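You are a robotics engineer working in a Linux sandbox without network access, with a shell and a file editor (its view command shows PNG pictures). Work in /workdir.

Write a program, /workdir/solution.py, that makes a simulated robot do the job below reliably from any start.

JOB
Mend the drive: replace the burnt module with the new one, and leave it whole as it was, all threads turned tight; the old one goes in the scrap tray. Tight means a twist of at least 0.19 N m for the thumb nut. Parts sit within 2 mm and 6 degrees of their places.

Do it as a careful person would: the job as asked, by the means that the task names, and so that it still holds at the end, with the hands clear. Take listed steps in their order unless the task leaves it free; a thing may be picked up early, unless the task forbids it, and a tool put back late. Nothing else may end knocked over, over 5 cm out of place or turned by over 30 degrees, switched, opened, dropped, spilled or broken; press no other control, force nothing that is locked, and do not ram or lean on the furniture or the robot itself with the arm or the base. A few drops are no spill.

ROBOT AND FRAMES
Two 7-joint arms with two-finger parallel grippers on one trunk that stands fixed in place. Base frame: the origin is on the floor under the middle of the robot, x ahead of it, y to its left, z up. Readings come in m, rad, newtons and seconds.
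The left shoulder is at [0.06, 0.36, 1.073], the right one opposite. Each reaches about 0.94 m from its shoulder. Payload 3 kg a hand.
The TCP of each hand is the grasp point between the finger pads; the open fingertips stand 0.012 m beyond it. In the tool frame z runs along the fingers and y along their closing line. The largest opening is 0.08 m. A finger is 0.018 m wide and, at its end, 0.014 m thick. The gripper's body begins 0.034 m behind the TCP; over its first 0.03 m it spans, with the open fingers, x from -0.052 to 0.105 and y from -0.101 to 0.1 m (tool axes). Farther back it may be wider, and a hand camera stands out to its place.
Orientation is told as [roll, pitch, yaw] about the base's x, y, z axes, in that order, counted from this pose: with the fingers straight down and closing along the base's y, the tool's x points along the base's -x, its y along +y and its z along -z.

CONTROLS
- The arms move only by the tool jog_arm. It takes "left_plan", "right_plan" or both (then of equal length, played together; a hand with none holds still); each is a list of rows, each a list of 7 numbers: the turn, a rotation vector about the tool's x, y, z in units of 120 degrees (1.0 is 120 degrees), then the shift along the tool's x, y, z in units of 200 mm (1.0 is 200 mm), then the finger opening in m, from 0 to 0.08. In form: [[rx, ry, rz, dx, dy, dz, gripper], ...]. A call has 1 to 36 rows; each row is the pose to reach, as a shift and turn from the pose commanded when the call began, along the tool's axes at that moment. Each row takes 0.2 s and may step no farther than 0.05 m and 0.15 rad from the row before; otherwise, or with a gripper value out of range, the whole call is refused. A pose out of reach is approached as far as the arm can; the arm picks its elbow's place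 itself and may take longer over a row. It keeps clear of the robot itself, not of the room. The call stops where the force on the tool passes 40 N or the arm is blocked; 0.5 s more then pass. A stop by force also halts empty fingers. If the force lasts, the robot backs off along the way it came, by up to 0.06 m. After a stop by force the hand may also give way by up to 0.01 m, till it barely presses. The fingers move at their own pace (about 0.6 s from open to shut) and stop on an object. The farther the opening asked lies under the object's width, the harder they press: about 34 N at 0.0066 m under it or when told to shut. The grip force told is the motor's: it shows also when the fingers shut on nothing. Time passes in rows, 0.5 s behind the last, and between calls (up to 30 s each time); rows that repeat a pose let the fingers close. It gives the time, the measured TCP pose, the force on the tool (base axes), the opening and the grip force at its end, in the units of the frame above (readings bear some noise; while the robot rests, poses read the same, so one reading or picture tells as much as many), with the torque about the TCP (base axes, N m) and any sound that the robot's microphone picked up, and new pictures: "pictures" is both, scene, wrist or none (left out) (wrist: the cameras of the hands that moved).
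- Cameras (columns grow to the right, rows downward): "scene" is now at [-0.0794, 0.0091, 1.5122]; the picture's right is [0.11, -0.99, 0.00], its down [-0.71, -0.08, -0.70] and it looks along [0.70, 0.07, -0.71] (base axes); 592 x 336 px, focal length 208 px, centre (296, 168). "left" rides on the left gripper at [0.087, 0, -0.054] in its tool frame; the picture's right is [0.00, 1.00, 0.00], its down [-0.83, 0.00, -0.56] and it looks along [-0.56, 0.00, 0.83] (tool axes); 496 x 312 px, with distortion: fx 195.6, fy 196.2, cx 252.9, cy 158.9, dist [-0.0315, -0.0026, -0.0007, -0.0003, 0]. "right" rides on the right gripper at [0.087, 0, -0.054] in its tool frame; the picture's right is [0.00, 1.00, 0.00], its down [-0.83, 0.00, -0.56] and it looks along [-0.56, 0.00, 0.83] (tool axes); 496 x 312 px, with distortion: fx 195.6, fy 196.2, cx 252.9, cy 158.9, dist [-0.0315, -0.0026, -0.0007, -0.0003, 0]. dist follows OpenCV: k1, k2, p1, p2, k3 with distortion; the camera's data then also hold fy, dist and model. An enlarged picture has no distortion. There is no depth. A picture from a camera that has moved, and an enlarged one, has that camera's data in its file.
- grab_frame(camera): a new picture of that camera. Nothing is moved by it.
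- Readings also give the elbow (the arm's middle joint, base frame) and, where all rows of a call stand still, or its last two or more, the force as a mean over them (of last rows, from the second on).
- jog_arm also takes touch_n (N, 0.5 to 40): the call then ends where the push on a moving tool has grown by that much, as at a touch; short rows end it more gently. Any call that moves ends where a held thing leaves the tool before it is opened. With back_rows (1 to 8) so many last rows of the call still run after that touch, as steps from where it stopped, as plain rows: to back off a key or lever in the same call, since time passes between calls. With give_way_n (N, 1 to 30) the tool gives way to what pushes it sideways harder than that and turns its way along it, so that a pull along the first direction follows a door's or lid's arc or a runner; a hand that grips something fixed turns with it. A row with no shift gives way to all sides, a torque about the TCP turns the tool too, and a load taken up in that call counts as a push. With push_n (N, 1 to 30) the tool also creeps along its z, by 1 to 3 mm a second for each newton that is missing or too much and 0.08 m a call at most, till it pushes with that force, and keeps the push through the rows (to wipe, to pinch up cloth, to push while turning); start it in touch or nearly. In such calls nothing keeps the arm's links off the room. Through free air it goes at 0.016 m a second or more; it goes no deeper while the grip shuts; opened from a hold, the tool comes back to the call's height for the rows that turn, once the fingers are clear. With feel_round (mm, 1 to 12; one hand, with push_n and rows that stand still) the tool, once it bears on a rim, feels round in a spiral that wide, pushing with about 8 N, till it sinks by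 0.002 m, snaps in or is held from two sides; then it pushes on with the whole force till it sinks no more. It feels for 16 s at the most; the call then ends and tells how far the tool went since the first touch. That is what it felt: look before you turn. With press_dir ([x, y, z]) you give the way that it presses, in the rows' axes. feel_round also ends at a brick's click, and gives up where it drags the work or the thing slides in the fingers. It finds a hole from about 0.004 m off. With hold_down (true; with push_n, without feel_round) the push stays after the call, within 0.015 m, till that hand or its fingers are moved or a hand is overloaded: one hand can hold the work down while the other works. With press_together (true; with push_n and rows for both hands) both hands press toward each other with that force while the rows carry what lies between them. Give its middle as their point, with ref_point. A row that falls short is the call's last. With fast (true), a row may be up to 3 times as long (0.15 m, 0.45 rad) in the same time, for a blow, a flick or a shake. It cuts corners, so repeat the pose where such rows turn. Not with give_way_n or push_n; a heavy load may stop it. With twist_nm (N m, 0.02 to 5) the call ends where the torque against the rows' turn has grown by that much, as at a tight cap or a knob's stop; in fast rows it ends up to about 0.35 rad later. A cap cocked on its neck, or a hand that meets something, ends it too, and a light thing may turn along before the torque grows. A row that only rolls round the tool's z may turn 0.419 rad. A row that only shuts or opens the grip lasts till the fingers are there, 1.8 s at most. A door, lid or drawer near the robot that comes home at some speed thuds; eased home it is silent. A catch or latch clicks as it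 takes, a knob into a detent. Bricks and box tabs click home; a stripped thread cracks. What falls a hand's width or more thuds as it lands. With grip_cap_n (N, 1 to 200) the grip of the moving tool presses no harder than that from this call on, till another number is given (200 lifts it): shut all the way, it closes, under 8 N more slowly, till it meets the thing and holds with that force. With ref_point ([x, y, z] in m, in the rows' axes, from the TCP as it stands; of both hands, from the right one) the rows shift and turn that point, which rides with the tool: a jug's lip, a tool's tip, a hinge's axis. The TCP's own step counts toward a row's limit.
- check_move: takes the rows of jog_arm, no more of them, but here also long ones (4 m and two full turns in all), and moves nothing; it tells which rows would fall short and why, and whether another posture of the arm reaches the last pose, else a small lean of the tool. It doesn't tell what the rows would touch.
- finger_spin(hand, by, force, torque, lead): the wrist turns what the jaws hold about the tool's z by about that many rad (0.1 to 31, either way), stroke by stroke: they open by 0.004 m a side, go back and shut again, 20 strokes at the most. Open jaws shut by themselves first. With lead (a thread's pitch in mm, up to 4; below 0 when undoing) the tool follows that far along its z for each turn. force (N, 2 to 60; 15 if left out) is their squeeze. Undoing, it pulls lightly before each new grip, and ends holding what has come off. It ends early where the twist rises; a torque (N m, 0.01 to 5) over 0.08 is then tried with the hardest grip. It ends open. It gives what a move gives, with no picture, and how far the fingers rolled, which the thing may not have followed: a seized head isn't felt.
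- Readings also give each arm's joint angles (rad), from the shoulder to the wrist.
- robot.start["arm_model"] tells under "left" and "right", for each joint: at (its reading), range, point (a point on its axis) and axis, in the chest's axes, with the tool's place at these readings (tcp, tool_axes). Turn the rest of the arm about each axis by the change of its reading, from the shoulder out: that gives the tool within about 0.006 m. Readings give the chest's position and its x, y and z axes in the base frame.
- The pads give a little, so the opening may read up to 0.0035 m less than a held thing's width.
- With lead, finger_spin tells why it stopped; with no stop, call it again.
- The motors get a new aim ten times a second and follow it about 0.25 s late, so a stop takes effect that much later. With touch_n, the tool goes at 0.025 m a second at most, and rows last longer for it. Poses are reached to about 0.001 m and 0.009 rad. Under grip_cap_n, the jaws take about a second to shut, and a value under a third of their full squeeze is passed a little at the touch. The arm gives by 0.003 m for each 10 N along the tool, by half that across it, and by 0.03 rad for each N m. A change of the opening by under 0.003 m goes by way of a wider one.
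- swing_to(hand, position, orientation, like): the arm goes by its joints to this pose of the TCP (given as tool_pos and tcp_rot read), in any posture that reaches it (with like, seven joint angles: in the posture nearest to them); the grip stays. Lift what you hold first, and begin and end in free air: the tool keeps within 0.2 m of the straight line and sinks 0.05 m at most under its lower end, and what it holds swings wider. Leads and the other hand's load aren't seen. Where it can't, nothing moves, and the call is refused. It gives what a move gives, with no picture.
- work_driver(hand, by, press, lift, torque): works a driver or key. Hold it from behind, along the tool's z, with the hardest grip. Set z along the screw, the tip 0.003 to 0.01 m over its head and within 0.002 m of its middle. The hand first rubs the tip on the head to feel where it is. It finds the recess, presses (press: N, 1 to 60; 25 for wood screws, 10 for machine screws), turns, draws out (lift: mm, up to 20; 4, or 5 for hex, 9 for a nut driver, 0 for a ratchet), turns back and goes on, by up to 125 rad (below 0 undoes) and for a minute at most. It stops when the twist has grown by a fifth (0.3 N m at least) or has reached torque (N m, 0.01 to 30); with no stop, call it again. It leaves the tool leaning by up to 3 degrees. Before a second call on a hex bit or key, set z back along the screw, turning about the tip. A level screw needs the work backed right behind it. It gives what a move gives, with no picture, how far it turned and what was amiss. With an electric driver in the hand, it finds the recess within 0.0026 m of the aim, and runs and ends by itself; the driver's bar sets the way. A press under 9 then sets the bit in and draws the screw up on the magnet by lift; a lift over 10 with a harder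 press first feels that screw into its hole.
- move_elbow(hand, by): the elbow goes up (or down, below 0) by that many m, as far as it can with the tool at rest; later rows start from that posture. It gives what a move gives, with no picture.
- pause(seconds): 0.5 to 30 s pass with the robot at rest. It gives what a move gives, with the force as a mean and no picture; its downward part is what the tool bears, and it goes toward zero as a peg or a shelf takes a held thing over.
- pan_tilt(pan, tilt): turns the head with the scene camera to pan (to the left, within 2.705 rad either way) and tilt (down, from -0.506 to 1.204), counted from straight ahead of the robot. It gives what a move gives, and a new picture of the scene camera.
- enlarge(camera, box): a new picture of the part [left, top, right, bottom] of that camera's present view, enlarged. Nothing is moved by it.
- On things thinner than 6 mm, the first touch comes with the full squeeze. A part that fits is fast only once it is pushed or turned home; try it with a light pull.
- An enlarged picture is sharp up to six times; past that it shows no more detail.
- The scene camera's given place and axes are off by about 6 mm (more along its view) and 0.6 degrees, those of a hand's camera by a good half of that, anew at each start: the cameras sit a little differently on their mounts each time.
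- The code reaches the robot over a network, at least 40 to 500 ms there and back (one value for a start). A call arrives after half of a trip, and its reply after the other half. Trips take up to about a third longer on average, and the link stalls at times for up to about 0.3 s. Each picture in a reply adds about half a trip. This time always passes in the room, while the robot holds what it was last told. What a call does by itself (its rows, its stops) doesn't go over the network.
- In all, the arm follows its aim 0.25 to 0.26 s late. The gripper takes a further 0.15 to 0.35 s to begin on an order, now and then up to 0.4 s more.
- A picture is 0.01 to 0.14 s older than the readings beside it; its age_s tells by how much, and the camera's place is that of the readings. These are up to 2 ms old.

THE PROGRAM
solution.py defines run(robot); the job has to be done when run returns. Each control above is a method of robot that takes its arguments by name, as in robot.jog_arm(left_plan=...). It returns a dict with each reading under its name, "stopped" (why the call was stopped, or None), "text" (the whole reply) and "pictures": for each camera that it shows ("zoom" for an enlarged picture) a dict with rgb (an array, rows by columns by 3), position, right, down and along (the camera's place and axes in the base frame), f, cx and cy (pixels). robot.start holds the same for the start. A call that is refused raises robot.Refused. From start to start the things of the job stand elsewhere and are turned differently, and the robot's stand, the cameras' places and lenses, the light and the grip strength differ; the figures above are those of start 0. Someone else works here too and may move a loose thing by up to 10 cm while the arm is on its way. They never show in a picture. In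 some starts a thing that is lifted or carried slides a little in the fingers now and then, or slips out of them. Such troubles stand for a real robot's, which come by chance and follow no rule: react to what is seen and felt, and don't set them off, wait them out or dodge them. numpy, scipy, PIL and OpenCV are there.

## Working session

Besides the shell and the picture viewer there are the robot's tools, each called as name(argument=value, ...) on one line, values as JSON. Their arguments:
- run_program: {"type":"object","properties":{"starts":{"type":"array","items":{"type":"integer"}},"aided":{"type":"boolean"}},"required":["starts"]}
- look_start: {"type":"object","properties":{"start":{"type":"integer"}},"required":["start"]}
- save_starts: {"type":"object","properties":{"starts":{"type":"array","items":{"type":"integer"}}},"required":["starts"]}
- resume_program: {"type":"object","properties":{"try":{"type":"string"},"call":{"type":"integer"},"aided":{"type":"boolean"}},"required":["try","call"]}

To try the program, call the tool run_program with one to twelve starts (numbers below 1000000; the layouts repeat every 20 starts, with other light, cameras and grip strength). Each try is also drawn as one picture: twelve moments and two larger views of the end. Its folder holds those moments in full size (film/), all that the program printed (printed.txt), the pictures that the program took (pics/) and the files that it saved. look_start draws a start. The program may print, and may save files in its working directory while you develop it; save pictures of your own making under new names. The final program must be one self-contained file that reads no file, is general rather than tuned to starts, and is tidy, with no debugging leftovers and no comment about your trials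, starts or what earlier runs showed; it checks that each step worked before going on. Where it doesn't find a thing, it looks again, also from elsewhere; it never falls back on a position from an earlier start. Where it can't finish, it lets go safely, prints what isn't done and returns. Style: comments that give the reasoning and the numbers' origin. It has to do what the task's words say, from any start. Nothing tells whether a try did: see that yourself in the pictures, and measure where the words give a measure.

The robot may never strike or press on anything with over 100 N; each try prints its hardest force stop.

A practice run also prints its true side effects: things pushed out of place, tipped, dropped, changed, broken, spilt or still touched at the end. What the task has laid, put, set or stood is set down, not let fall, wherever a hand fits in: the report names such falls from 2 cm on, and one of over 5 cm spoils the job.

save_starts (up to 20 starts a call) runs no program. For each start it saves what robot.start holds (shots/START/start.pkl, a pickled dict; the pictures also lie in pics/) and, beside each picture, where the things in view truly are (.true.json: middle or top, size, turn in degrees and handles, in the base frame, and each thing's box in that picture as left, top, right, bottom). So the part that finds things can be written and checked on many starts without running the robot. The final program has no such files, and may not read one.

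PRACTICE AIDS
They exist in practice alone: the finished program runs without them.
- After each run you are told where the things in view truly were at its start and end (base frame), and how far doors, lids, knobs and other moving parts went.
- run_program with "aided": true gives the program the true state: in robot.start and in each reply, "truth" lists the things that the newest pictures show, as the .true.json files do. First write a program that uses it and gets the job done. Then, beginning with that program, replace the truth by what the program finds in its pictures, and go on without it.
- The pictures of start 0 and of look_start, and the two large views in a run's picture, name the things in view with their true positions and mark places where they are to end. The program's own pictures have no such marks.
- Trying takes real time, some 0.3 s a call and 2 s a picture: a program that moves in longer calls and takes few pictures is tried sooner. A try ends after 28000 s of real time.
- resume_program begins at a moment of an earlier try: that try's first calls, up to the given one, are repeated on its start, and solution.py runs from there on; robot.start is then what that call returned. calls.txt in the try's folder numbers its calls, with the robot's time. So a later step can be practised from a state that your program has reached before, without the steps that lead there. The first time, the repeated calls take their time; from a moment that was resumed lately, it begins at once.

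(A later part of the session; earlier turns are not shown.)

```bash
cd /workdir; cat src/g_job.py
```

```text
# ---------------------------------------------------------------- the job

STROKE = 2 * WRIST_PLAY + 0.012  # three quarters of a turn, so that the pads meet flats again
PITCH = 1 * MM  # of the studs' thread, which is a little over six turns long
NUT_OPEN = 0.035
NUT_HOLD = 0.0205  # a light hold for running the nut, which lets it find its own axis
TIGHT = 0.32  # N m; 0.19 is asked, the reading is good to 0.03 and the drive itself turns at about 0.43


class Job(Scene):

    # ------------------------------------------------------------ first look

    def find_bench(self):
        """Find the mat with the head's camera. Returns its near part's middle and the heading across it."""
        picture = self.robot.start["pictures"]["scene"]
        for pan in (0.2, -0.3, 0.7, None):
            if self.bench.see_mat([View(picture, frame())]):
                near = self.bench.places[self.bench.mat & (length(self.bench.places[..., :2] - SHOULDER) < REACH)]
                if len(near):
                    sides = np.diff(self.bench.corners[:3], axis=0)
                    across = sides[np.argmin(length(sides))]
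                    return near.mean(0), wrap(np.arctan2(across[1], across[0]), np.pi)
            if pan is not None:
                picture = self.robot.pan_tilt(pan=pan, tilt=0.8)["pictures"]["scene"]
        raise Trouble("the bench isn't found")

    def survey(self):
        """Look over the bench from high up until the drive, the tray and the new module are found."""
        middle, yaw = self.find_bench()
        wanted, views = (self.drive, self.tray, self.plate, self.new), []
        for ahead, aside, swing in ((-0.09, 0.14, 0), (-0.09, -0.12, 0), (-0.02, 0, 0.8), (-0.02, 0, -0.8), (0, -0.2, 0)):
            place = carry(standing(middle, yaw), (ahead, aside, 0.31))  # the leaflets are 0.27 m high
            self.go(tool(within_reach(place), yaw + swing), opening=WIDE)
            if not views:
                view = self.look()
                green = view.coloured("green") > 0
                if green.mean() > 0.05:
                    self.balance = MAT_RGB / np.median(view.rgb[green] * 255, 0)
            views.append(self.look())
            if len(views) < 2 or not self.bench.see_mat(views):
                continue
            for thing in wanted:
                score, pose = max((self.search(view, thing) for view in views), key=lambda fit: fit[0])
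                if score >= GLIMPSED:
                    thing.put(self.turned_as_before(thing, pose))
            if all(thing.local is not None for thing in wanted if thing is not self.plate):
                return views
        raise Trouble("not found: " + ", ".join(thing.name for thing in wanted if thing.local is None))

    def calibrate(self, wide):
        """Fit the camera's mount and the drive's pose together, in pictures from all round the drive.

        Turning the hand tells the mount's shift from the drive's; moving it does so for their headings.
        """
        views = []
        for wrist, aside, height in ((0.4, 0.03, 0.16), (-1.3, -0.03, 0.14), (-3.0, 0.02, 0.15)):
            heading = standing(self.drive.pose[:3, 3], bearing(self.drive.middle) + wrist)
            self.travel(tool(within_reach(carry(heading, (0, aside, height))), yaw_of(heading)))
            views.append(self.look_at(self.drive, 0.02))
        parts = [(member.shape, frame() if member is self.drive else member.local) for member in self.group(self.drive)]
        fits = [self.match([view], self.drive, [self.drive.pose], grid(*[spread(0.016, 0.002)] * 3), 2 * MM,
                           np.array([0.01, 0.01, 0.03, 3 * MM, 3 * MM, 3 * MM])) for view in views]
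        if min(score for score, _ in fits) < SEEN:
            raise Trouble("the drive isn't where it was seen")
        # Each picture alone puts the drive a little elsewhere: by the mount's shift, turned with the hand.
        rows = np.vstack([np.hstack([np.eye(3)[:, :2], -view.pose[:3, :3]]) for view in views])
        seen = np.concatenate([pose[:3, 3] - self.drive.pose[:3, 3] for _, pose in fits])
        solved = np.linalg.lstsq(rows, seen, rcond=None)[0]
        pose = standing(self.drive.pose[:3, 3] + (*solved[:2], 0), yaw_of(fits[0][1]))
        for group in (views, views + wide):
            mount = self.mount @ frame(solved[2:]) if group is views else views[0].mount
            for view in group:
                view.mount, view.others = mount, []
            score, pose = refine(group, parts, pose, LEVEL, slack=2 * MM, mount_freedom=MOUNT)
        if score < SEEN:
            raise Trouble("the camera can't be calibrated")
        self.mount = views[0].mount
        self.drive.put(pose)
        return views

    def get_bearings(self):
        Hand(self.robot, "right").move(tool((0.35, -0.40, 1.15), 0))  # out of the left arm's way
        wide = self.survey()
        close = self.calibrate(wide)
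        for thing in (self.tray, self.plate, self.new):
            if thing.local is not None:
                any(self.spot(thing, view) for view in reversed(wide))
        self.bench.see_mat(wide + close)
        self.bench.see_strangers(wide + close, self.bodies())

    # ------------------------------------------------------------ taking and setting down

    def find_drive(self, view=None):
        """Measure the drive from where the hand is. False if it had to be searched for."""
        if self.spot(self.drive, view):
            return True
        self.seek(self.drive)
        return False

    def locate(self, thing):
        """Measure a part from the hand's place above it, or search for it."""
        if thing.lost:
            self.seek(thing)
        elif thing.carrier is self.drive:
            view = self.look_at(self.drive)
            if self.find_drive(view) and not self.spot(thing, view):
                self.seek(thing)
        elif not self.spot(thing):
            self.seek(thing)

    def best_grip(self, thing, goal):
        cloud, relief = hand_cloud(thing.width + 0.01), self.bench.relief(self.bodies(but=[thing]), 0)
        return min(thing.grips, key=lambda grip: sum(self.awkwardness(pose @ grip, cloud, relief)
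                                                     for pose in (thing.pose, goal) if pose is not None))

    def shut_on(self, thing, grip, width):
        self.hand.grip(0.0)
        if abs(self.hand.gap + 0.001 - width) > 0.003:  # the pads give about 1 mm
            raise Trouble(f"the fingers didn't close on the {thing.name}")
        self.grasped = self.hand.gap
        thing.put(self.hand.pose @ inv(grip), self.hand)

    def pick(self, thing, goal=None):
        """Take a part from wherever it is, with a grip that also suits the goal pose, and lift it clear."""
        for _ in range(6):
            if not thing.lost:
                grip = self.best_grip(thing, goal)
                self.hover(thing, yaw_of(thing.pose @ grip))
            expected, was_lost = thing.pose, thing.lost
            self.locate(thing)
            if tilt_of(thing.pose) > 6 * DEG:
                self.stand_up(thing)
            elif not was_lost and np.all(np.array(apart(expected, thing.pose)) < (0.012, 12 * DEG)):
                break
        else:
            raise Trouble(f"the {thing.name} doesn't stay put")
        is_module, on_drive = thing in (self.burnt, self.new), self.is_on_drive(thing)
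        target = thing.pose @ grip
        above = thing.size[2] + 0.017 - grip[2, 3]  # the fingertips 5 mm over its top
        opening = thing.width + (0.010 if is_module else 0.016)
        if is_module and on_drive:  # the fingers pass the studs by 2 mm only, so they come in from the side
            self.travel(backed(target, 0.03, above + 0.01), opening)
            self.settle(backed(target, 0.004, above))
        else:
            self.travel(raised(target, above + 0.012), opening)
            self.settle(raised(target, above))
        if self.touch(target, 10, step=4 * MM) > 3 * MM:
            raise Trouble(f"the fingers met something on the way to the {thing.name}")
        if length((self.hand.pose - target)[:3, 3]) > 0.8 * MM:
            self.go(target)
        if thing in self.nuts:
            self.find_flats()
        self.shut_on(thing, grip, thing.width)
        self.lift(on_drive)
        self.inspect_load()

    def is_on_drive(self, thing):
        return np.all(np.abs(carry(inv(self.drive.pose), thing.middle)[:2]) < self.drive.size[:2] / 2)

    def lift(self, on_drive):
        """Straight up: off the studs if it may be on them, else just clear of the ground."""
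        thing, start = self.held, self.hand.pose
        if not on_drive:
            self.go(raised(start, SPARE + 0.004), step=0.006)
        elif thing in (self.burnt, self.new):
            self.go(raised(start, 0.016), backed(start, 0.01, 0.018), step=0.005)
            self.go(backed(start, 0.06, 0.018), step=0.02)
        else:
            self.go(raised(start, BENCH + STUD_TOP * MM + SPARE + 0.002 - thing.pose[2, 3]), step=0.006)

    def release(self, carrier=None, back=0.0):
        thing = self.held
        thing.put(thing.pose, carrier)
        self.hand.grip(min(WIDE, self.hand.gap + 0.011))
        self.go(backed(self.hand.pose, back, 0.012), backed(self.hand.pose, 3 * back, 0.03), step=0.01)

    def set_down(self, goal, carrier=None):
        """Lower the load until it stands at the goal pose, and let go."""
        thing = self.held
        target = goal @ inv(thing.local)
        if apart(self.hand.pose, raised(target, SPARE))[0] > 0.015:
            self.go(raised(target, SPARE), step=0.01)
        if self.touch(raised(target, -2 * MM), 5) > 6 * MM:
            raise Trouble(f"something is in the way under the {thing.name}")
        thing.put(frame((*thing.pose[:2, 3], goal[2, 3]), goal[:3, :3]), self.hand)
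        self.release(carrier)

    def parking_place(self):
        """A pose for the load on free mat near the drive, with room for the hand and away from the edge."""
        thing, bench = self.held, self.bench
        relief, cloud = bench.relief(self.bodies(), 6 * MM), hand_cloud(min(WIDE, thing.width + 0.02))
        room = bench.distance(bench.mat & (relief < BENCH + MM))
        radius = max(thing.size[0] / 2, 0.034)  # the open fingers need that much round a small part
        cost = (length(bench.places - self.hand.pose[:3, 3] * (1, 1, 0) - UP * BENCH)
                + 6 * np.maximum(0, radius + 0.015 - room) + 2 * np.maximum(0, 0.1 - bench.distance(bench.top))
                + 30 * np.maximum(0, length(bench.places[..., :2] - SHOULDER) - REACH + 0.02))
        cost = np.where(room > radius, cost, np.inf)[::5, ::5]
        nearest = [k for k in np.argsort(cost, axis=None)[:120] if np.isfinite(cost.flat[k])]
        if not nearest:
            raise Trouble(f"there is no room to set the {thing.name} down")
        options = [(cost.flat[k], standing(bench.places[::5, ::5].reshape(-1, 3)[k], yaw_of(thing.pose) + swing))
                   for k in nearest for swing in spread(np.pi / 2, np.pi / 4)]
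        return min(options, key=lambda o: o[0] + self.awkwardness(o[1] @ inv(thing.local), cloud, relief))[1]

    def park(self):
        goal = self.parking_place()
        self.travel(raised(goal @ inv(self.held.local), SPARE + 0.004))
        self.inspect_load()
        try:
            self.set_down(goal)
        except Trouble:
            self.bench.mat &= length(self.bench.places - goal[:3, 3]) > 0.03
            raise

    def stand_up(self, thing):
        raise Trouble(f"the {thing.name} doesn't lie upright")

    # ------------------------------------------------------------ the parts' ways

    def set_aside(self, thing):
        self.pick(thing)
        self.park()

    def scrap(self, thing):
        """Lay the burnt module in the middle of the tray."""
        self.pick(thing)
        for _ in range(3):
            cloud, relief = hand_cloud(thing.width + 0.012), self.bench.relief(self.bodies(), 2 * MM)
            goals = [self.tray.pose @ standing(UP * 4 * MM, yaw) for yaw in np.arange(24) * 15 * DEG]
            goal = min(goals, key=lambda pose: self.awkwardness(pose @ inv(thing.local), cloud, relief))
            self.travel(raised(goal @ inv(thing.local), 0.05))
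            expected = self.tray.pose
            if not self.spot(self.tray):
                self.seek(self.tray)
            elif apart(expected, self.tray.pose)[0] < 0.015:
                break
        else:
            raise Trouble("the tray doesn't stay put")
        self.inspect_load()
        self.set_down(self.tray.pose @ inv(expected) @ goal, self.tray)
        self.hover(thing, yaw_of(self.hand.pose))
        view = self.look_at(self.tray)
        if not (self.spot(self.tray, view) and self.spot(thing, view)):
            self.seek(thing)
        if not self.is_in_tray(thing):
            raise Trouble(f"the {thing.name} isn't in the tray")

    def is_in_tray(self, thing):
        x, y, z = carry(inv(self.tray.pose), thing.middle)
        return abs(x) < 0.04 and abs(y) < 0.03 and z < 0.022

    def line_up(self, aim):
        """Bring the load to the tool pose aim(), as measured anew from there in pictures of load and drive."""
        for _ in range(4):
            before = aim()
            self.inspect_load()
            if not self.find_drive():
                raise Trouble("the drive was moved")
            self.settle(aim())
            if apart(before, aim())[0] < 2 * MM:
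                return

    def fit(self, thing):
        """Lower a layer over the studs, or the new module into its socket."""
        is_module = thing is self.new
        self.pick(thing, self.drive.pose @ thing.seat)
        cloud, relief = hand_cloud(self.hand.gap), self.bench.relief(self.bodies(), 0)
        seat = min((thing.seat @ turn(UP * flip) for flip in (0, np.pi)),
                   key=lambda s: self.awkwardness(self.drive.pose @ s @ inv(thing.local), cloud, relief)
                   + 0.2 * apart(s, thing.seat)[1] / np.pi)  # the same way round as it was, if the arm can

        def seated():
            return self.drive.pose @ seat @ inv(thing.local)

        mouth = 4 * MM if is_module else STUD_TOP * MM - seat[2, 3]  # where it first meets socket or studs
        if is_module:
            self.travel(backed(seated(), 0.06, mouth + SPARE))
            self.inspect_load()
            self.check_hold()
            self.go(backed(seated(), 0.008, mouth + 0.009), step=0.015)
        else:
            self.travel(raised(seated(), mouth + SPARE + 0.002))
        for miss in ((0, 0), (0, 0), (1, 0), (-1, 0), (0, 1), (0, -1)):
            self.line_up(lambda: raised(seated(), mouth + 0.004))
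            self.check_hold()
            target = frame(self.drive.pose[:3, :2] @ miss * MM) @ seated()
            if any(miss):
                self.settle(raised(target, mouth + 0.004))
            short = self.touch(raised(target, max(mouth - 0.005, 0)), 10, step=1.5 * MM)
            if short < 2 * MM and not is_module:
                short = self.touch(target, 12, step=4 * MM)
            if short < 2 * MM:
                self.touch(raised(target, -1.5 * MM), 6, step=MM)
                break
            self.go(raised(self.hand.pose, target[2, 3] + mouth + 0.006 - self.hand.pose[2, 3]), step=0.005)
        else:
            raise Trouble(f"the {thing.name} doesn't go down to its place")
        thing.put(self.drive.pose @ seat, self.hand)
        self.release(self.drive, back=0.004 if is_module else 0.0)
        self.hover(thing, yaw_of(self.hand.pose))
        self.check_seated(thing)

    def check_hold(self):
        """A load that has slid far is better set down and taken anew."""
        distance, angle = min((apart(inv(self.held.local), grip) for grip in self.held.grips), key=lambda gap: gap[1])
        if distance > 0.007 or angle > 8 * DEG:
            raise Trouble(f"the {self.held.name} has slid in the fingers")

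    def check_seated(self, thing):
        view = self.look_at(self.drive)
        if not (self.find_drive(view) and self.spot(thing, view)):
            thing.lost = thing.carrier is not self.drive
            raise Trouble(f"the {thing.name} isn't seen in its place")
        distance, angle = apart(thing.local, thing.seat)
        if distance > 1.9 * MM or abs(wrap(angle, np.pi)) > 5 * DEG:
            raise Trouble(f"the {thing.name} sits {distance / MM:.1f} mm off its place")

    # ------------------------------------------------------------ the nuts

    def slide_drive(self, position):
        """Take the whole drive by its stack and slide it along the mat."""
        fan = self.layers[1]
        grip = self.best_grip(fan, None)
        self.hover(self.drive, yaw_of(fan.pose @ grip))
        if not self.find_drive():
            raise Trouble("the drive was moved")
        target = raised(fan.pose @ grip, 0.001)
        self.travel(raised(target, 0.04), 0.07)
        self.settle(raised(target, 0.028))
        if self.touch(target, 10, step=4 * MM) > 3 * MM:
            raise Trouble("the fingers met something on the way to the drive")
        self.hand.grip(0.0)
        start, way = self.hand.pose, (position - self.drive.pose[:3, 3]) * (1, 1, 0)
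        self.go(raised(start, 0.002), frame(way) @ raised(start, 0.002), frame(way) @ start, step=0.003)
        self.drive.put(frame((self.hand.pose - start)[:3, 3] * (1, 1, 0)) @ self.drive.pose)
        self.hand.grip(0.07)
        self.go(raised(self.hand.pose, 0.045), step=0.015)
        self.hover(self.drive, yaw_of(self.hand.pose))
        self.find_drive()

    def bring_within_reach(self):
        """Turning a nut needs the hand upright over it, which a stretched arm can't do."""
        far = max((carry(self.drive.pose, nut.seat[:3, 3])[:2] - SHOULDER for nut in self.nuts), key=length)
        if length(far) > REACH + 0.008:
            self.slide_drive(self.drive.pose[:3, 3] - np.array([*far, 0]) * (1 - (REACH - 0.002) / length(far)))

    def nut_grip(self, nut, wrist):
        """The tool pose at the nut, on its flats, with the last joint as near to that angle as they allow."""
        yaw = bearing(nut.middle) + wrist
        return tool(carry(nut.pose, nut.grips[0][:3, 3]), yaw + wrap(yaw_of(nut.pose) - yaw, np.pi / 4))

    def find_flats(self):
        """Across its corners the nut is 1.5 mm wider, and the hold is unsteady."""
        self.hand.grip(NUT_HOLD)
        if self.hand.gap > 0.0246:
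            self.hand.roll(np.sign(self.hand.wrist - WRIST_MIDDLE) * np.pi / 8, NUT_OPEN)

    def straddle(self, nut, wrist):
        """Bring the open fingers round a nut on its stud. False if there is no nut on that stud."""
        self.bring_within_reach()
        for _ in range(3):
            self.travel(raised(self.nut_grip(nut, wrist), 0.04), 0.06)
            view = self.look_at(self.drive)
            if self.find_drive(view):
                break
        if self.nut_height(nut, view) is None:
            return False
        target = self.nut_grip(nut, wrist)
        self.go(raised(target, 0.016), opening=NUT_OPEN + 0.003)
        self.settle(raised(target, 0.016))
        if self.touch(target, 10, step=4 * MM) > 3 * MM:
            raise Trouble(f"the fingers met something on the way to the {nut.name}")
        self.settle(target)
        return True

    def unscrew(self, nut):
        """Undo a nut stroke by stroke until a light pull lifts it, and set it aside."""
        if nut.lost or nut.carrier is not self.drive or not self.straddle(nut, WRIST_MIDDLE - WRIST_PLAY + 0.1):
            return self.set_aside(nut)
        self.find_flats()
        turns_left = 6.2 - (nut.local[2, 3] - nut.seat[2, 3]) / PITCH
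        for stroke in range(15):
            if self.hand.roll(-STROKE, NUT_HOLD if stroke else 0.0, PITCH):  # the first one breaks it loose
                raise Trouble(f"the {nut.name} doesn't turn")
            turns_left -= STROKE / (2 * np.pi)
            if turns_left < 0:
                on_thread = self.hand.pose
                if not self.hand.move(raised(on_thread, 5 * MM), step=MM, touch_n=3.5):
                    break
                self.hand.move(on_thread)
            self.hand.roll(STROKE, NUT_OPEN)
        else:
            raise Trouble(f"the {nut.name} doesn't come off")
        self.shut_on(nut, nut.grips[0], nut.width)
        self.lift(on_drive=True)
        self.inspect_load()
        self.park()

    def start_nut(self, nut):
        """Set a nut on its stud and turn it until the thread has taken it."""
        self.bring_within_reach()
        self.pick(nut)
        stud = nut.seat[:3, 3] * (1, 1, 0) + UP * STUD_TOP * MM

        def over_stud(height):
            tip = carry(self.drive.pose, stud) + UP * height
            upright = tool((0, 0, 0), bearing(tip) + WRIST_MIDDLE + WRIST_PLAY)
            return frame(tip - carry(upright, nut.local[:3, 3])) @ upright

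        self.travel(over_stud(SPARE + 0.002))
        self.line_up(lambda: over_stud(0.004))
        if length(nut.local[:2, 3]) > 1.5 * MM or nut.local[2, 3] > 0.022 or np.pi - tilt_of(nut.local) > 4 * DEG:
            raise Trouble(f"the {nut.name} has slid in the fingers")
        self.touch(over_stud(-0.005), 5, step=1.5 * MM)
        self.hand.roll(STROKE, 0.0, step=0.3, push_n=4)
        self.check_load()
        if nut.pose[2, 3] > BENCH + STUD_TOP * MM - 2 * MM:
            raise Trouble(f"the {nut.name} doesn't take the thread")
        nut.put(standing([*carry(self.drive.pose, stud)[:2], nut.pose[2, 3]], yaw_of(self.hand.pose)), self.drive)
        self.hand.roll(-STROKE, NUT_OPEN)

    def screw_on(self, nut, leave):
        """Run a nut down until it meets the guard, or stands less than leave over it."""
        if nut.lost or nut.carrier is not self.drive or not self.straddle(nut, WRIST_MIDDLE + WRIST_PLAY - 0.1):
            self.start_nut(nut)
        met = False
        for _ in range(16):
            view = self.look_at(self.drive)
            height = self.nut_height(nut, view) if self.find_drive(view) else None
            if height is None:
                raise Trouble(f"the {nut.name} isn't seen on its stud")
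            if height < leave or (met and height < 1.5 * MM):
                return
            if met:
                self.unscrew(nut)
                raise Trouble(f"the {nut.name} was cocked")
            target = tool(carry(nut.pose, nut.grips[0][:3, 3]), yaw_of(self.hand.pose))
            if apart(self.hand.pose, target)[0] > 0.8 * MM:
                self.go(target)
            self.hand.grip(NUT_HOLD)
            start = self.hand.wrist
            angle = min(STROKE, np.ceil(height / PITCH * 8) * np.pi / 4) if leave > 0 else STROKE
            options = {"push_n": 4, "step": 0.3} if height > 5.6 * MM else {"twist_nm": 0.12, "pitch": PITCH}
            met = bool(self.hand.roll(angle, NUT_HOLD, **options))
            nut.put(standing(nut.pose[:3, 3], yaw_of(self.hand.pose)), self.drive)
            self.hand.roll(-max(1, round((start - self.hand.wrist) / (np.pi / 4))) * np.pi / 4, NUT_OPEN)
        raise Trouble(f"the {nut.name} doesn't run down")

    def tighten(self, nut):
        """Turn a nut with the hardest grip until it twice sets the full twist against the hand."""
        near = apart(self.hand.pose, self.nut_grip(nut, self.hand.wrist))[0] < 3 * MM
        if not near and not self.straddle(nut, WRIST_MIDDLE + WRIST_PLAY - 0.1):
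            raise Trouble(f"the {nut.name} isn't seen on its stud")
        self.find_flats()
        self.hand.grip(0.0)
        tight, bearing_on = 0, False
        for _ in range(16):
            if self.hand.wrist < WRIST_MIDDLE - 0.3:
                self.hand.roll(-np.pi * 3 / 4, NUT_OPEN)
                self.hand.grip(0.0)
            if not bearing_on:
                bearing_on = bool(self.hand.roll(np.pi / 2, 0.0, PITCH, step=0.1, twist_nm=0.12))
                continue
            start = self.hand.wrist
            rise = float(np.clip(TIGHT - self.hand.twist, 0.12, 0.45))
            stopped = self.hand.roll(np.pi / 4, 0.0, step=0.03, twist_nm=rise)
            tight = tight + 1 if stopped and (not tight or start - self.hand.wrist < 0.2) else int(bool(stopped))
            bearing_on = bool(stopped)
            if tight == 2:
                break
        else:
            raise Trouble(f"the {nut.name} doesn't get tight")
        nut.put(standing(nut.pose[:3, 3], yaw_of(self.hand.pose)), self.drive)
        self.hand.grip(NUT_OPEN)
        self.go(raised(self.hand.pose, 0.03), step=0.01)

    # ------------------------------------------------------------ all of it

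    def recover(self):
        """Empty the hand and get it clear, whatever it was doing."""
        self.check_load()
        if self.held:
            if self.is_on_drive(self.held) and self.held.pose[2, 3] < BENCH + STUD_TOP * MM + 0.005:
                self.lift(on_drive=True)
            self.park()
        else:
            self.hand.grip(min(WIDE, max(self.hand.gap + 0.01, NUT_OPEN)))
            self.go(raised(self.hand.pose, 0.03), step=0.008)

    def attempt(self, action, *arguments, tries=6):
        for left in reversed(range(tries)):
            try:
                if left < tries - 1:
                    self.recover()
                return action(*arguments)
            except Trouble as trouble:
                print(f"{trouble}; trying again" if left else trouble)
                if not left:
                    raise

    def finish(self):
        """Check the whole once more."""
        self.hover(self.drive, bearing(self.drive.middle) - 0.5)
        self.check_seated(self.layers[-1])

    def withdraw(self):
        self.travel(tool(within_reach([*(self.hand.pose[:2, 3] + SHOULDER) / 2 + (0.15, 0), BENCH + 0.3]), 0), WIDE)

    def steps(self):
        first, second = self.nuts
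        return [("find the things", self.get_bearings),
                *((f"take the {nut.name} off", self.unscrew, nut) for nut in self.nuts),
                *((f"lift the {part.name} off", self.set_aside, part) for part in reversed(self.layers)),
                ("scrap the burnt module", self.scrap, self.burnt),
                *((f"fit the {part.name}", self.fit, part) for part in (self.new, *self.layers)),
                # One nut alone only tips the stack, so the first waits just over the guard for the second.
                ("screw the first nut on", self.screw_on, first, 0.4 * MM),
                ("screw the second nut on", self.screw_on, second, -1 * MM),
                *((f"tighten the {nut.name}", self.tighten, nut) for nut in (second, first, second)),
                ("check the drive", self.finish)]


def run(robot):
    job = Job(robot)
    steps = job.steps()
    try:
        while steps:
            job.attempt(*steps[0][1:])
            steps.pop(0)
    except (Trouble, robot.Refused) as trouble:
        print(f"Stopped, as {trouble}. Not done: " + "; ".join(step[0] for step in steps))
    try:
        if steps:
            job.attempt(job.recover, tries=2)
        job.attempt(job.withdraw, tries=2)
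    except (Trouble, robot.Refused):
        print("The hand can't be taken clear.")
    if not steps:
        print("The drive is mended, both nuts are tight and the burnt module lies in the scrap tray.")
```

```bash
cd /workdir; cat dev/hook.py; cat dev/vt.py; cat dev/t10.py
```

```text
# ================================================================ DEV HOOK
import builtins, time as _time, pickle as _pickle, traceback as _tb
_log = open('log.txt', 'w'); _S = dict(t=0.0, n=0, truth={}, depth=0, pic=0)
def L(*a): builtins.print('%6.1f #%d' % (_S['t'], _S['n']), '  ' * _S['depth'] + ' '.join(str(x) for x in a), file=_log, flush=True)
def print(*a): L('PRINT', *a); builtins.print(*a)
def _p(pose): return '(%.1f %.1f %.1f y%.1f t%.1f)' % (*(pose[:3, 3] * 1e3), yaw_of(pose) / DEG, min(tilt_of(pose), np.pi - tilt_of(pose)) / DEG if False else tilt_of(pose) / DEG)
_NAMES = {'drive': 'motor drive', 'heat sink': 'drive heat sink', 'fan': 'drive fan', 'first nut': 'thumb nut', 'second nut': 'thumb nut'}
def _err(thing, pose):
    T = _S['truth'].get(_NAMES.get(thing.name, thing.name))
    if not T: return ''
    mid = carry(pose, UP * (0.047 if thing.name == 'drive' else thing.size[2] / 2))
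    t = min(T, key=lambda t: length(mid - t['centre']))
    return 'ERR %s y%.1f tilt %s' % (np.round((mid - t['centre']) * 1e3, 1), wrap(yaw_of(pose) - t['yaw'] * DEG, 2 * np.pi / (thing.symmetry or 8)) / DEG, t['tilt'])
class _Robot:
    def __init__(s, robot): s._r = robot; s.start = robot.start; s.Refused = robot.Refused
    def __getattr__(s, name):
        def call(**kw):
            r = getattr(s._r, name)(**kw); _S['n'] += 1; _S['t'] = r.get('time_s', _S['t']); _S['last'] = r
            if r.get('truth') and r.get('pictures'):
                T = r['truth']; T = T['things'] if isinstance(T, dict) else T; _S['truth'] = {}
                for t in T:
                    if 'centre' in t: _S['truth'].setdefault(t['name'], []).append(t)
            if name == 'jog_arm' and 'left_plan' in kw:
                q = kw['left_plan']; snd = [l for l in r['text'].split('\n') if 'sound' in l or 'hear' in l]
                L('jog n%d' % len(q), 'rz%.2f' % (q[-1][2] * 120 * DEG), 'd', np.round(np.array(q[-1][3:6]) * 200, 1), 'g%.1f' % (q[-1][6] * 1e3), {k: round(v, 3) for k, v in kw.items() if k != 'left_plan'} or '',
                  '->', np.round(np.array(r['left_tool_pos']) * 1e3, 1), 'j7 %.2f' % r['left_joint angles'][6], 'gap %.1f' % (r['left_finger_gap'] * 1e3), 'F', r['left_ft_force'], 'Tz', r['left_torque'][2], ('STOP ' + r['stopped'][:70]) if r['stopped'] else '', snd or '')
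            return r
        return call
def _draw(view, bodies, name):
    im = cv2.resize(np.uint8(np.clip(view.rgb * 255, 0, 255))[:, :, ::-1], None, fx=1.5, fy=1.5, interpolation=cv2.INTER_CUBIC)
    P, T = view.edges(bodies)
    if len(P) > 2:
        o, f = view.nearest_edges(P, view.normals(P, T), 0.3 * MM)
        for (u, v), w in zip((view.project(P) + 0.5) * 1.5 - 0.5, f):
            cv2.circle(im, (int(u * 16), int(v * 16)), 12, (0, 255, 0) if w > 0.4 else (255, 0, 255), -1, cv2.LINE_AA, 4)
    cv2.imwrite(name + '.jpg', im, [cv2.IMWRITE_JPEG_QUALITY, 88])
def _wrap(cls, name):
    f = getattr(cls, name)
    def g(self, *a, **k):
        L('>', name, *[x.name for x in a if isinstance(x, Thing)]); _S['depth'] += 1; t = _time.process_time()
        try: r = f(self, *a, **k)
        except Trouble as e: L('!! TROUBLE', e); raise
        finally: _S['depth'] -= 1
        if name in ('spot', 'nut_height', 'straddle', 'confirm'): L('<', name, r, *[_p(x.pose) + ' ' + _err(x, x.pose) for x in a if isinstance(x, Thing)])
        if name == 'inspect_load':
            d = min((inv(g) @ inv(self.held.local) for g in self.held.grips), key=lambda d: length(rotvec_of(d)))
            L('< held', self.held.name, 'tool off grip', np.round(d[:3, 3] * 1e3, 1), np.round(rotvec_of(d) / DEG, 1), _err(self.held, self.held.pose))
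        if name == 'calibrate': L('< mount', np.round(self.mount[:3, 3] * 1e3, 1), np.round(rotvec_of(self.mount) / DEG, 2), _p(self.drive.pose), _err(self.drive, self.drive.pose))
        if name in ('get_bearings', 'set_aside', 'unscrew', 'scrap', 'fit', 'screw_on'):
            _pickle.dump(_state(self), open('state_%d.pkl' % _S['n'], 'wb'))
        return r
    setattr(cls, name, g)
def _state(job):
    things = [job.drive, job.tray, job.plate, *job.parts]
    who = lambda c: None if c is None else 'hand' if c is job.hand else things.index(c)
    return dict(mount=job.mount, balance=job.balance, offsets=job.offsets, grasped=job.grasped, opening=job.hand.opening, lens={k: v for k, v in job.lens.items()},
                things=[(who(t.carrier), t.local, t.lost) for t in things], mat=job.bench.mat, top=job.bench.top, strangers=job.bench.strangers)
for _n in ('survey calibrate get_bearings spot nut_height inspect_load seek confirm pick lift release set_down park scrap fit line_up check_seated '
           'slide_drive straddle unscrew start_nut screw_on tighten recover set_aside stand_up finish withdraw travel').split(): _wrap(Job, _n)
_match = Scene.match
def _m(self, views, thing, *a, **k):
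    t = _time.process_time(); score, pose = _match(self, views, thing, *a, **k); _S['pic'] += 1
    name = 'm%03d_%d_%s' % (_S['pic'], _S['n'], thing.name.replace(' ', '_'))
    L('match', name, '%.2f' % score, _p(pose), _err(thing, pose), 'cpu %.1f' % (_time.process_time() - t))
    _draw(views[0], placed([(m.shape, frame() if m is thing else m.local) for m in self.group(thing)], pose), name)
    return score, pose
Scene.match = _m
_run = run
def run(robot):
    try: _run(_Robot(robot))
    except Exception: L(_tb.format_exc()); builtins.print('CRASH', _tb.format_exc()[-600:])
import pickle,numpy as np,cv2,glob,time,sys,json
exec(''.join(open(f).read() for f in sorted(glob.glob('/workdir/src/*.py'))))
def load(f): return pickle.load(open(f,'rb'))
def tpose(T,name,i=0):
    t=[t for t in T if t['name']==name and 'centre' in t][i]
    return standing((t['centre'][0],t['centre'][1],t['foot_top_z'][0]),np.radians(t['yaw']))
def draw(view,bodies,sc=2):
    im=cv2.resize(np.uint8(np.clip(view.rgb*255,0,255))[:,:,::-1],None,fx=sc,fy=sc,interpolation=cv2.INTER_CUBIC)
    P,T=view.edges(bodies)
    if len(P)<2: return im
    o,f=view.nearest_edges(P,view.normals(P,T),0.3*MM)
    for (u,v),w in zip((view.project(P)+0.5)*sc-0.5,f):
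        cv2.circle(im,(int(u*16),int(v*16)),14 if sc>1 else 8,(0,255,0) if w>0.4 else (255,0,255),-1,cv2.LINE_AA,4)
    return im
def sheet(ims,cols,out='/workdir/v/a.png'):
    h=max(i.shape[0] for i in ims); w=max(i.shape[1] for i in ims)
    ims=[cv2.copyMakeBorder(i,0,h-i.shape[0],0,w-i.shape[1],0) for i in ims]
    ims=ims+[ims[0]*0]*(-len(ims)%cols)
    cv2.imwrite(out,np.vstack([np.hstack(ims[i:i+cols]) for i in range(0,len(ims),cols)]))
def whole():
    return [(drive_shape(),frame()),(module_shape(),frame((0,0,.020))),(sink_shape(),frame((0,0,.034))),(fan_shape(),frame((0,0,.058))),(guard_shape(),frame((0,0,.073))),(nut_shape(),frame((.036,0,.083))),(nut_shape(),frame((-.036,0,.083)))]
exec(open('/workdir/dev/vt.py').read())
class Fake: pass
ims=[]
for s in (0,2,3,4,5,6,8,9,14,15,17,19):
    r=Fake(); r.start=load(f'shots/{s}/start.pkl'); job=Job(r); t=time.time()
    mid,yaw=job.find_bench()
    p=load(f'runs/006_start{s}/sur_l.pkl'); v=View(p,frame()); g=v.coloured('green')>0; job.balance=MAT_RGB/np.median(v.rgb[g]*255,0); v=View(p,frame(),job.balance)
    v.hand=[(fingers_shape(.08),v.told@inv(job.offset))]
    job.bench.see_mat([v]); st=load(f'runs/006_start{s}/start.pkl'); TT=st['truth'] if 'truth' in st else st['extra']; out=[]
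    for th,n in ((job.drive,'motor drive'),(job.tray,'scrap tray'),(job.plate,'spares plate'),(job.new,'new module')):
        sc,P=job.search(v,th); T=tpose(TT,n); th.put(job.turned_as_before(th,P))
        out.append('%s %.2f %4.1f %5.1f'%(n[:5],sc,apart(P,T)[0]*1e3,wrap(yaw_of(P)-yaw_of(T),2*np.pi/th.symmetry)/DEG))
    print(s,np.round(mid[:2],2),round(yaw/DEG),' | '.join(out),'%.1fs'%(time.time()-t),flush=True)
    job.bench.see_strangers([v],job.bodies()); R=job.bench.relief(job.bodies(),0)
    im=np.dstack([np.clip((R-BENCH)*1500+(R>BENCH+.001)*60,0,255),job.bench.mat*150,job.bench.top*80]).astype(np.uint8); ims.append(cv2.resize(im.transpose(1,0,2)[::-1,::-1],None,fx=.65,fy=.65))
sheet(ims,4)
```

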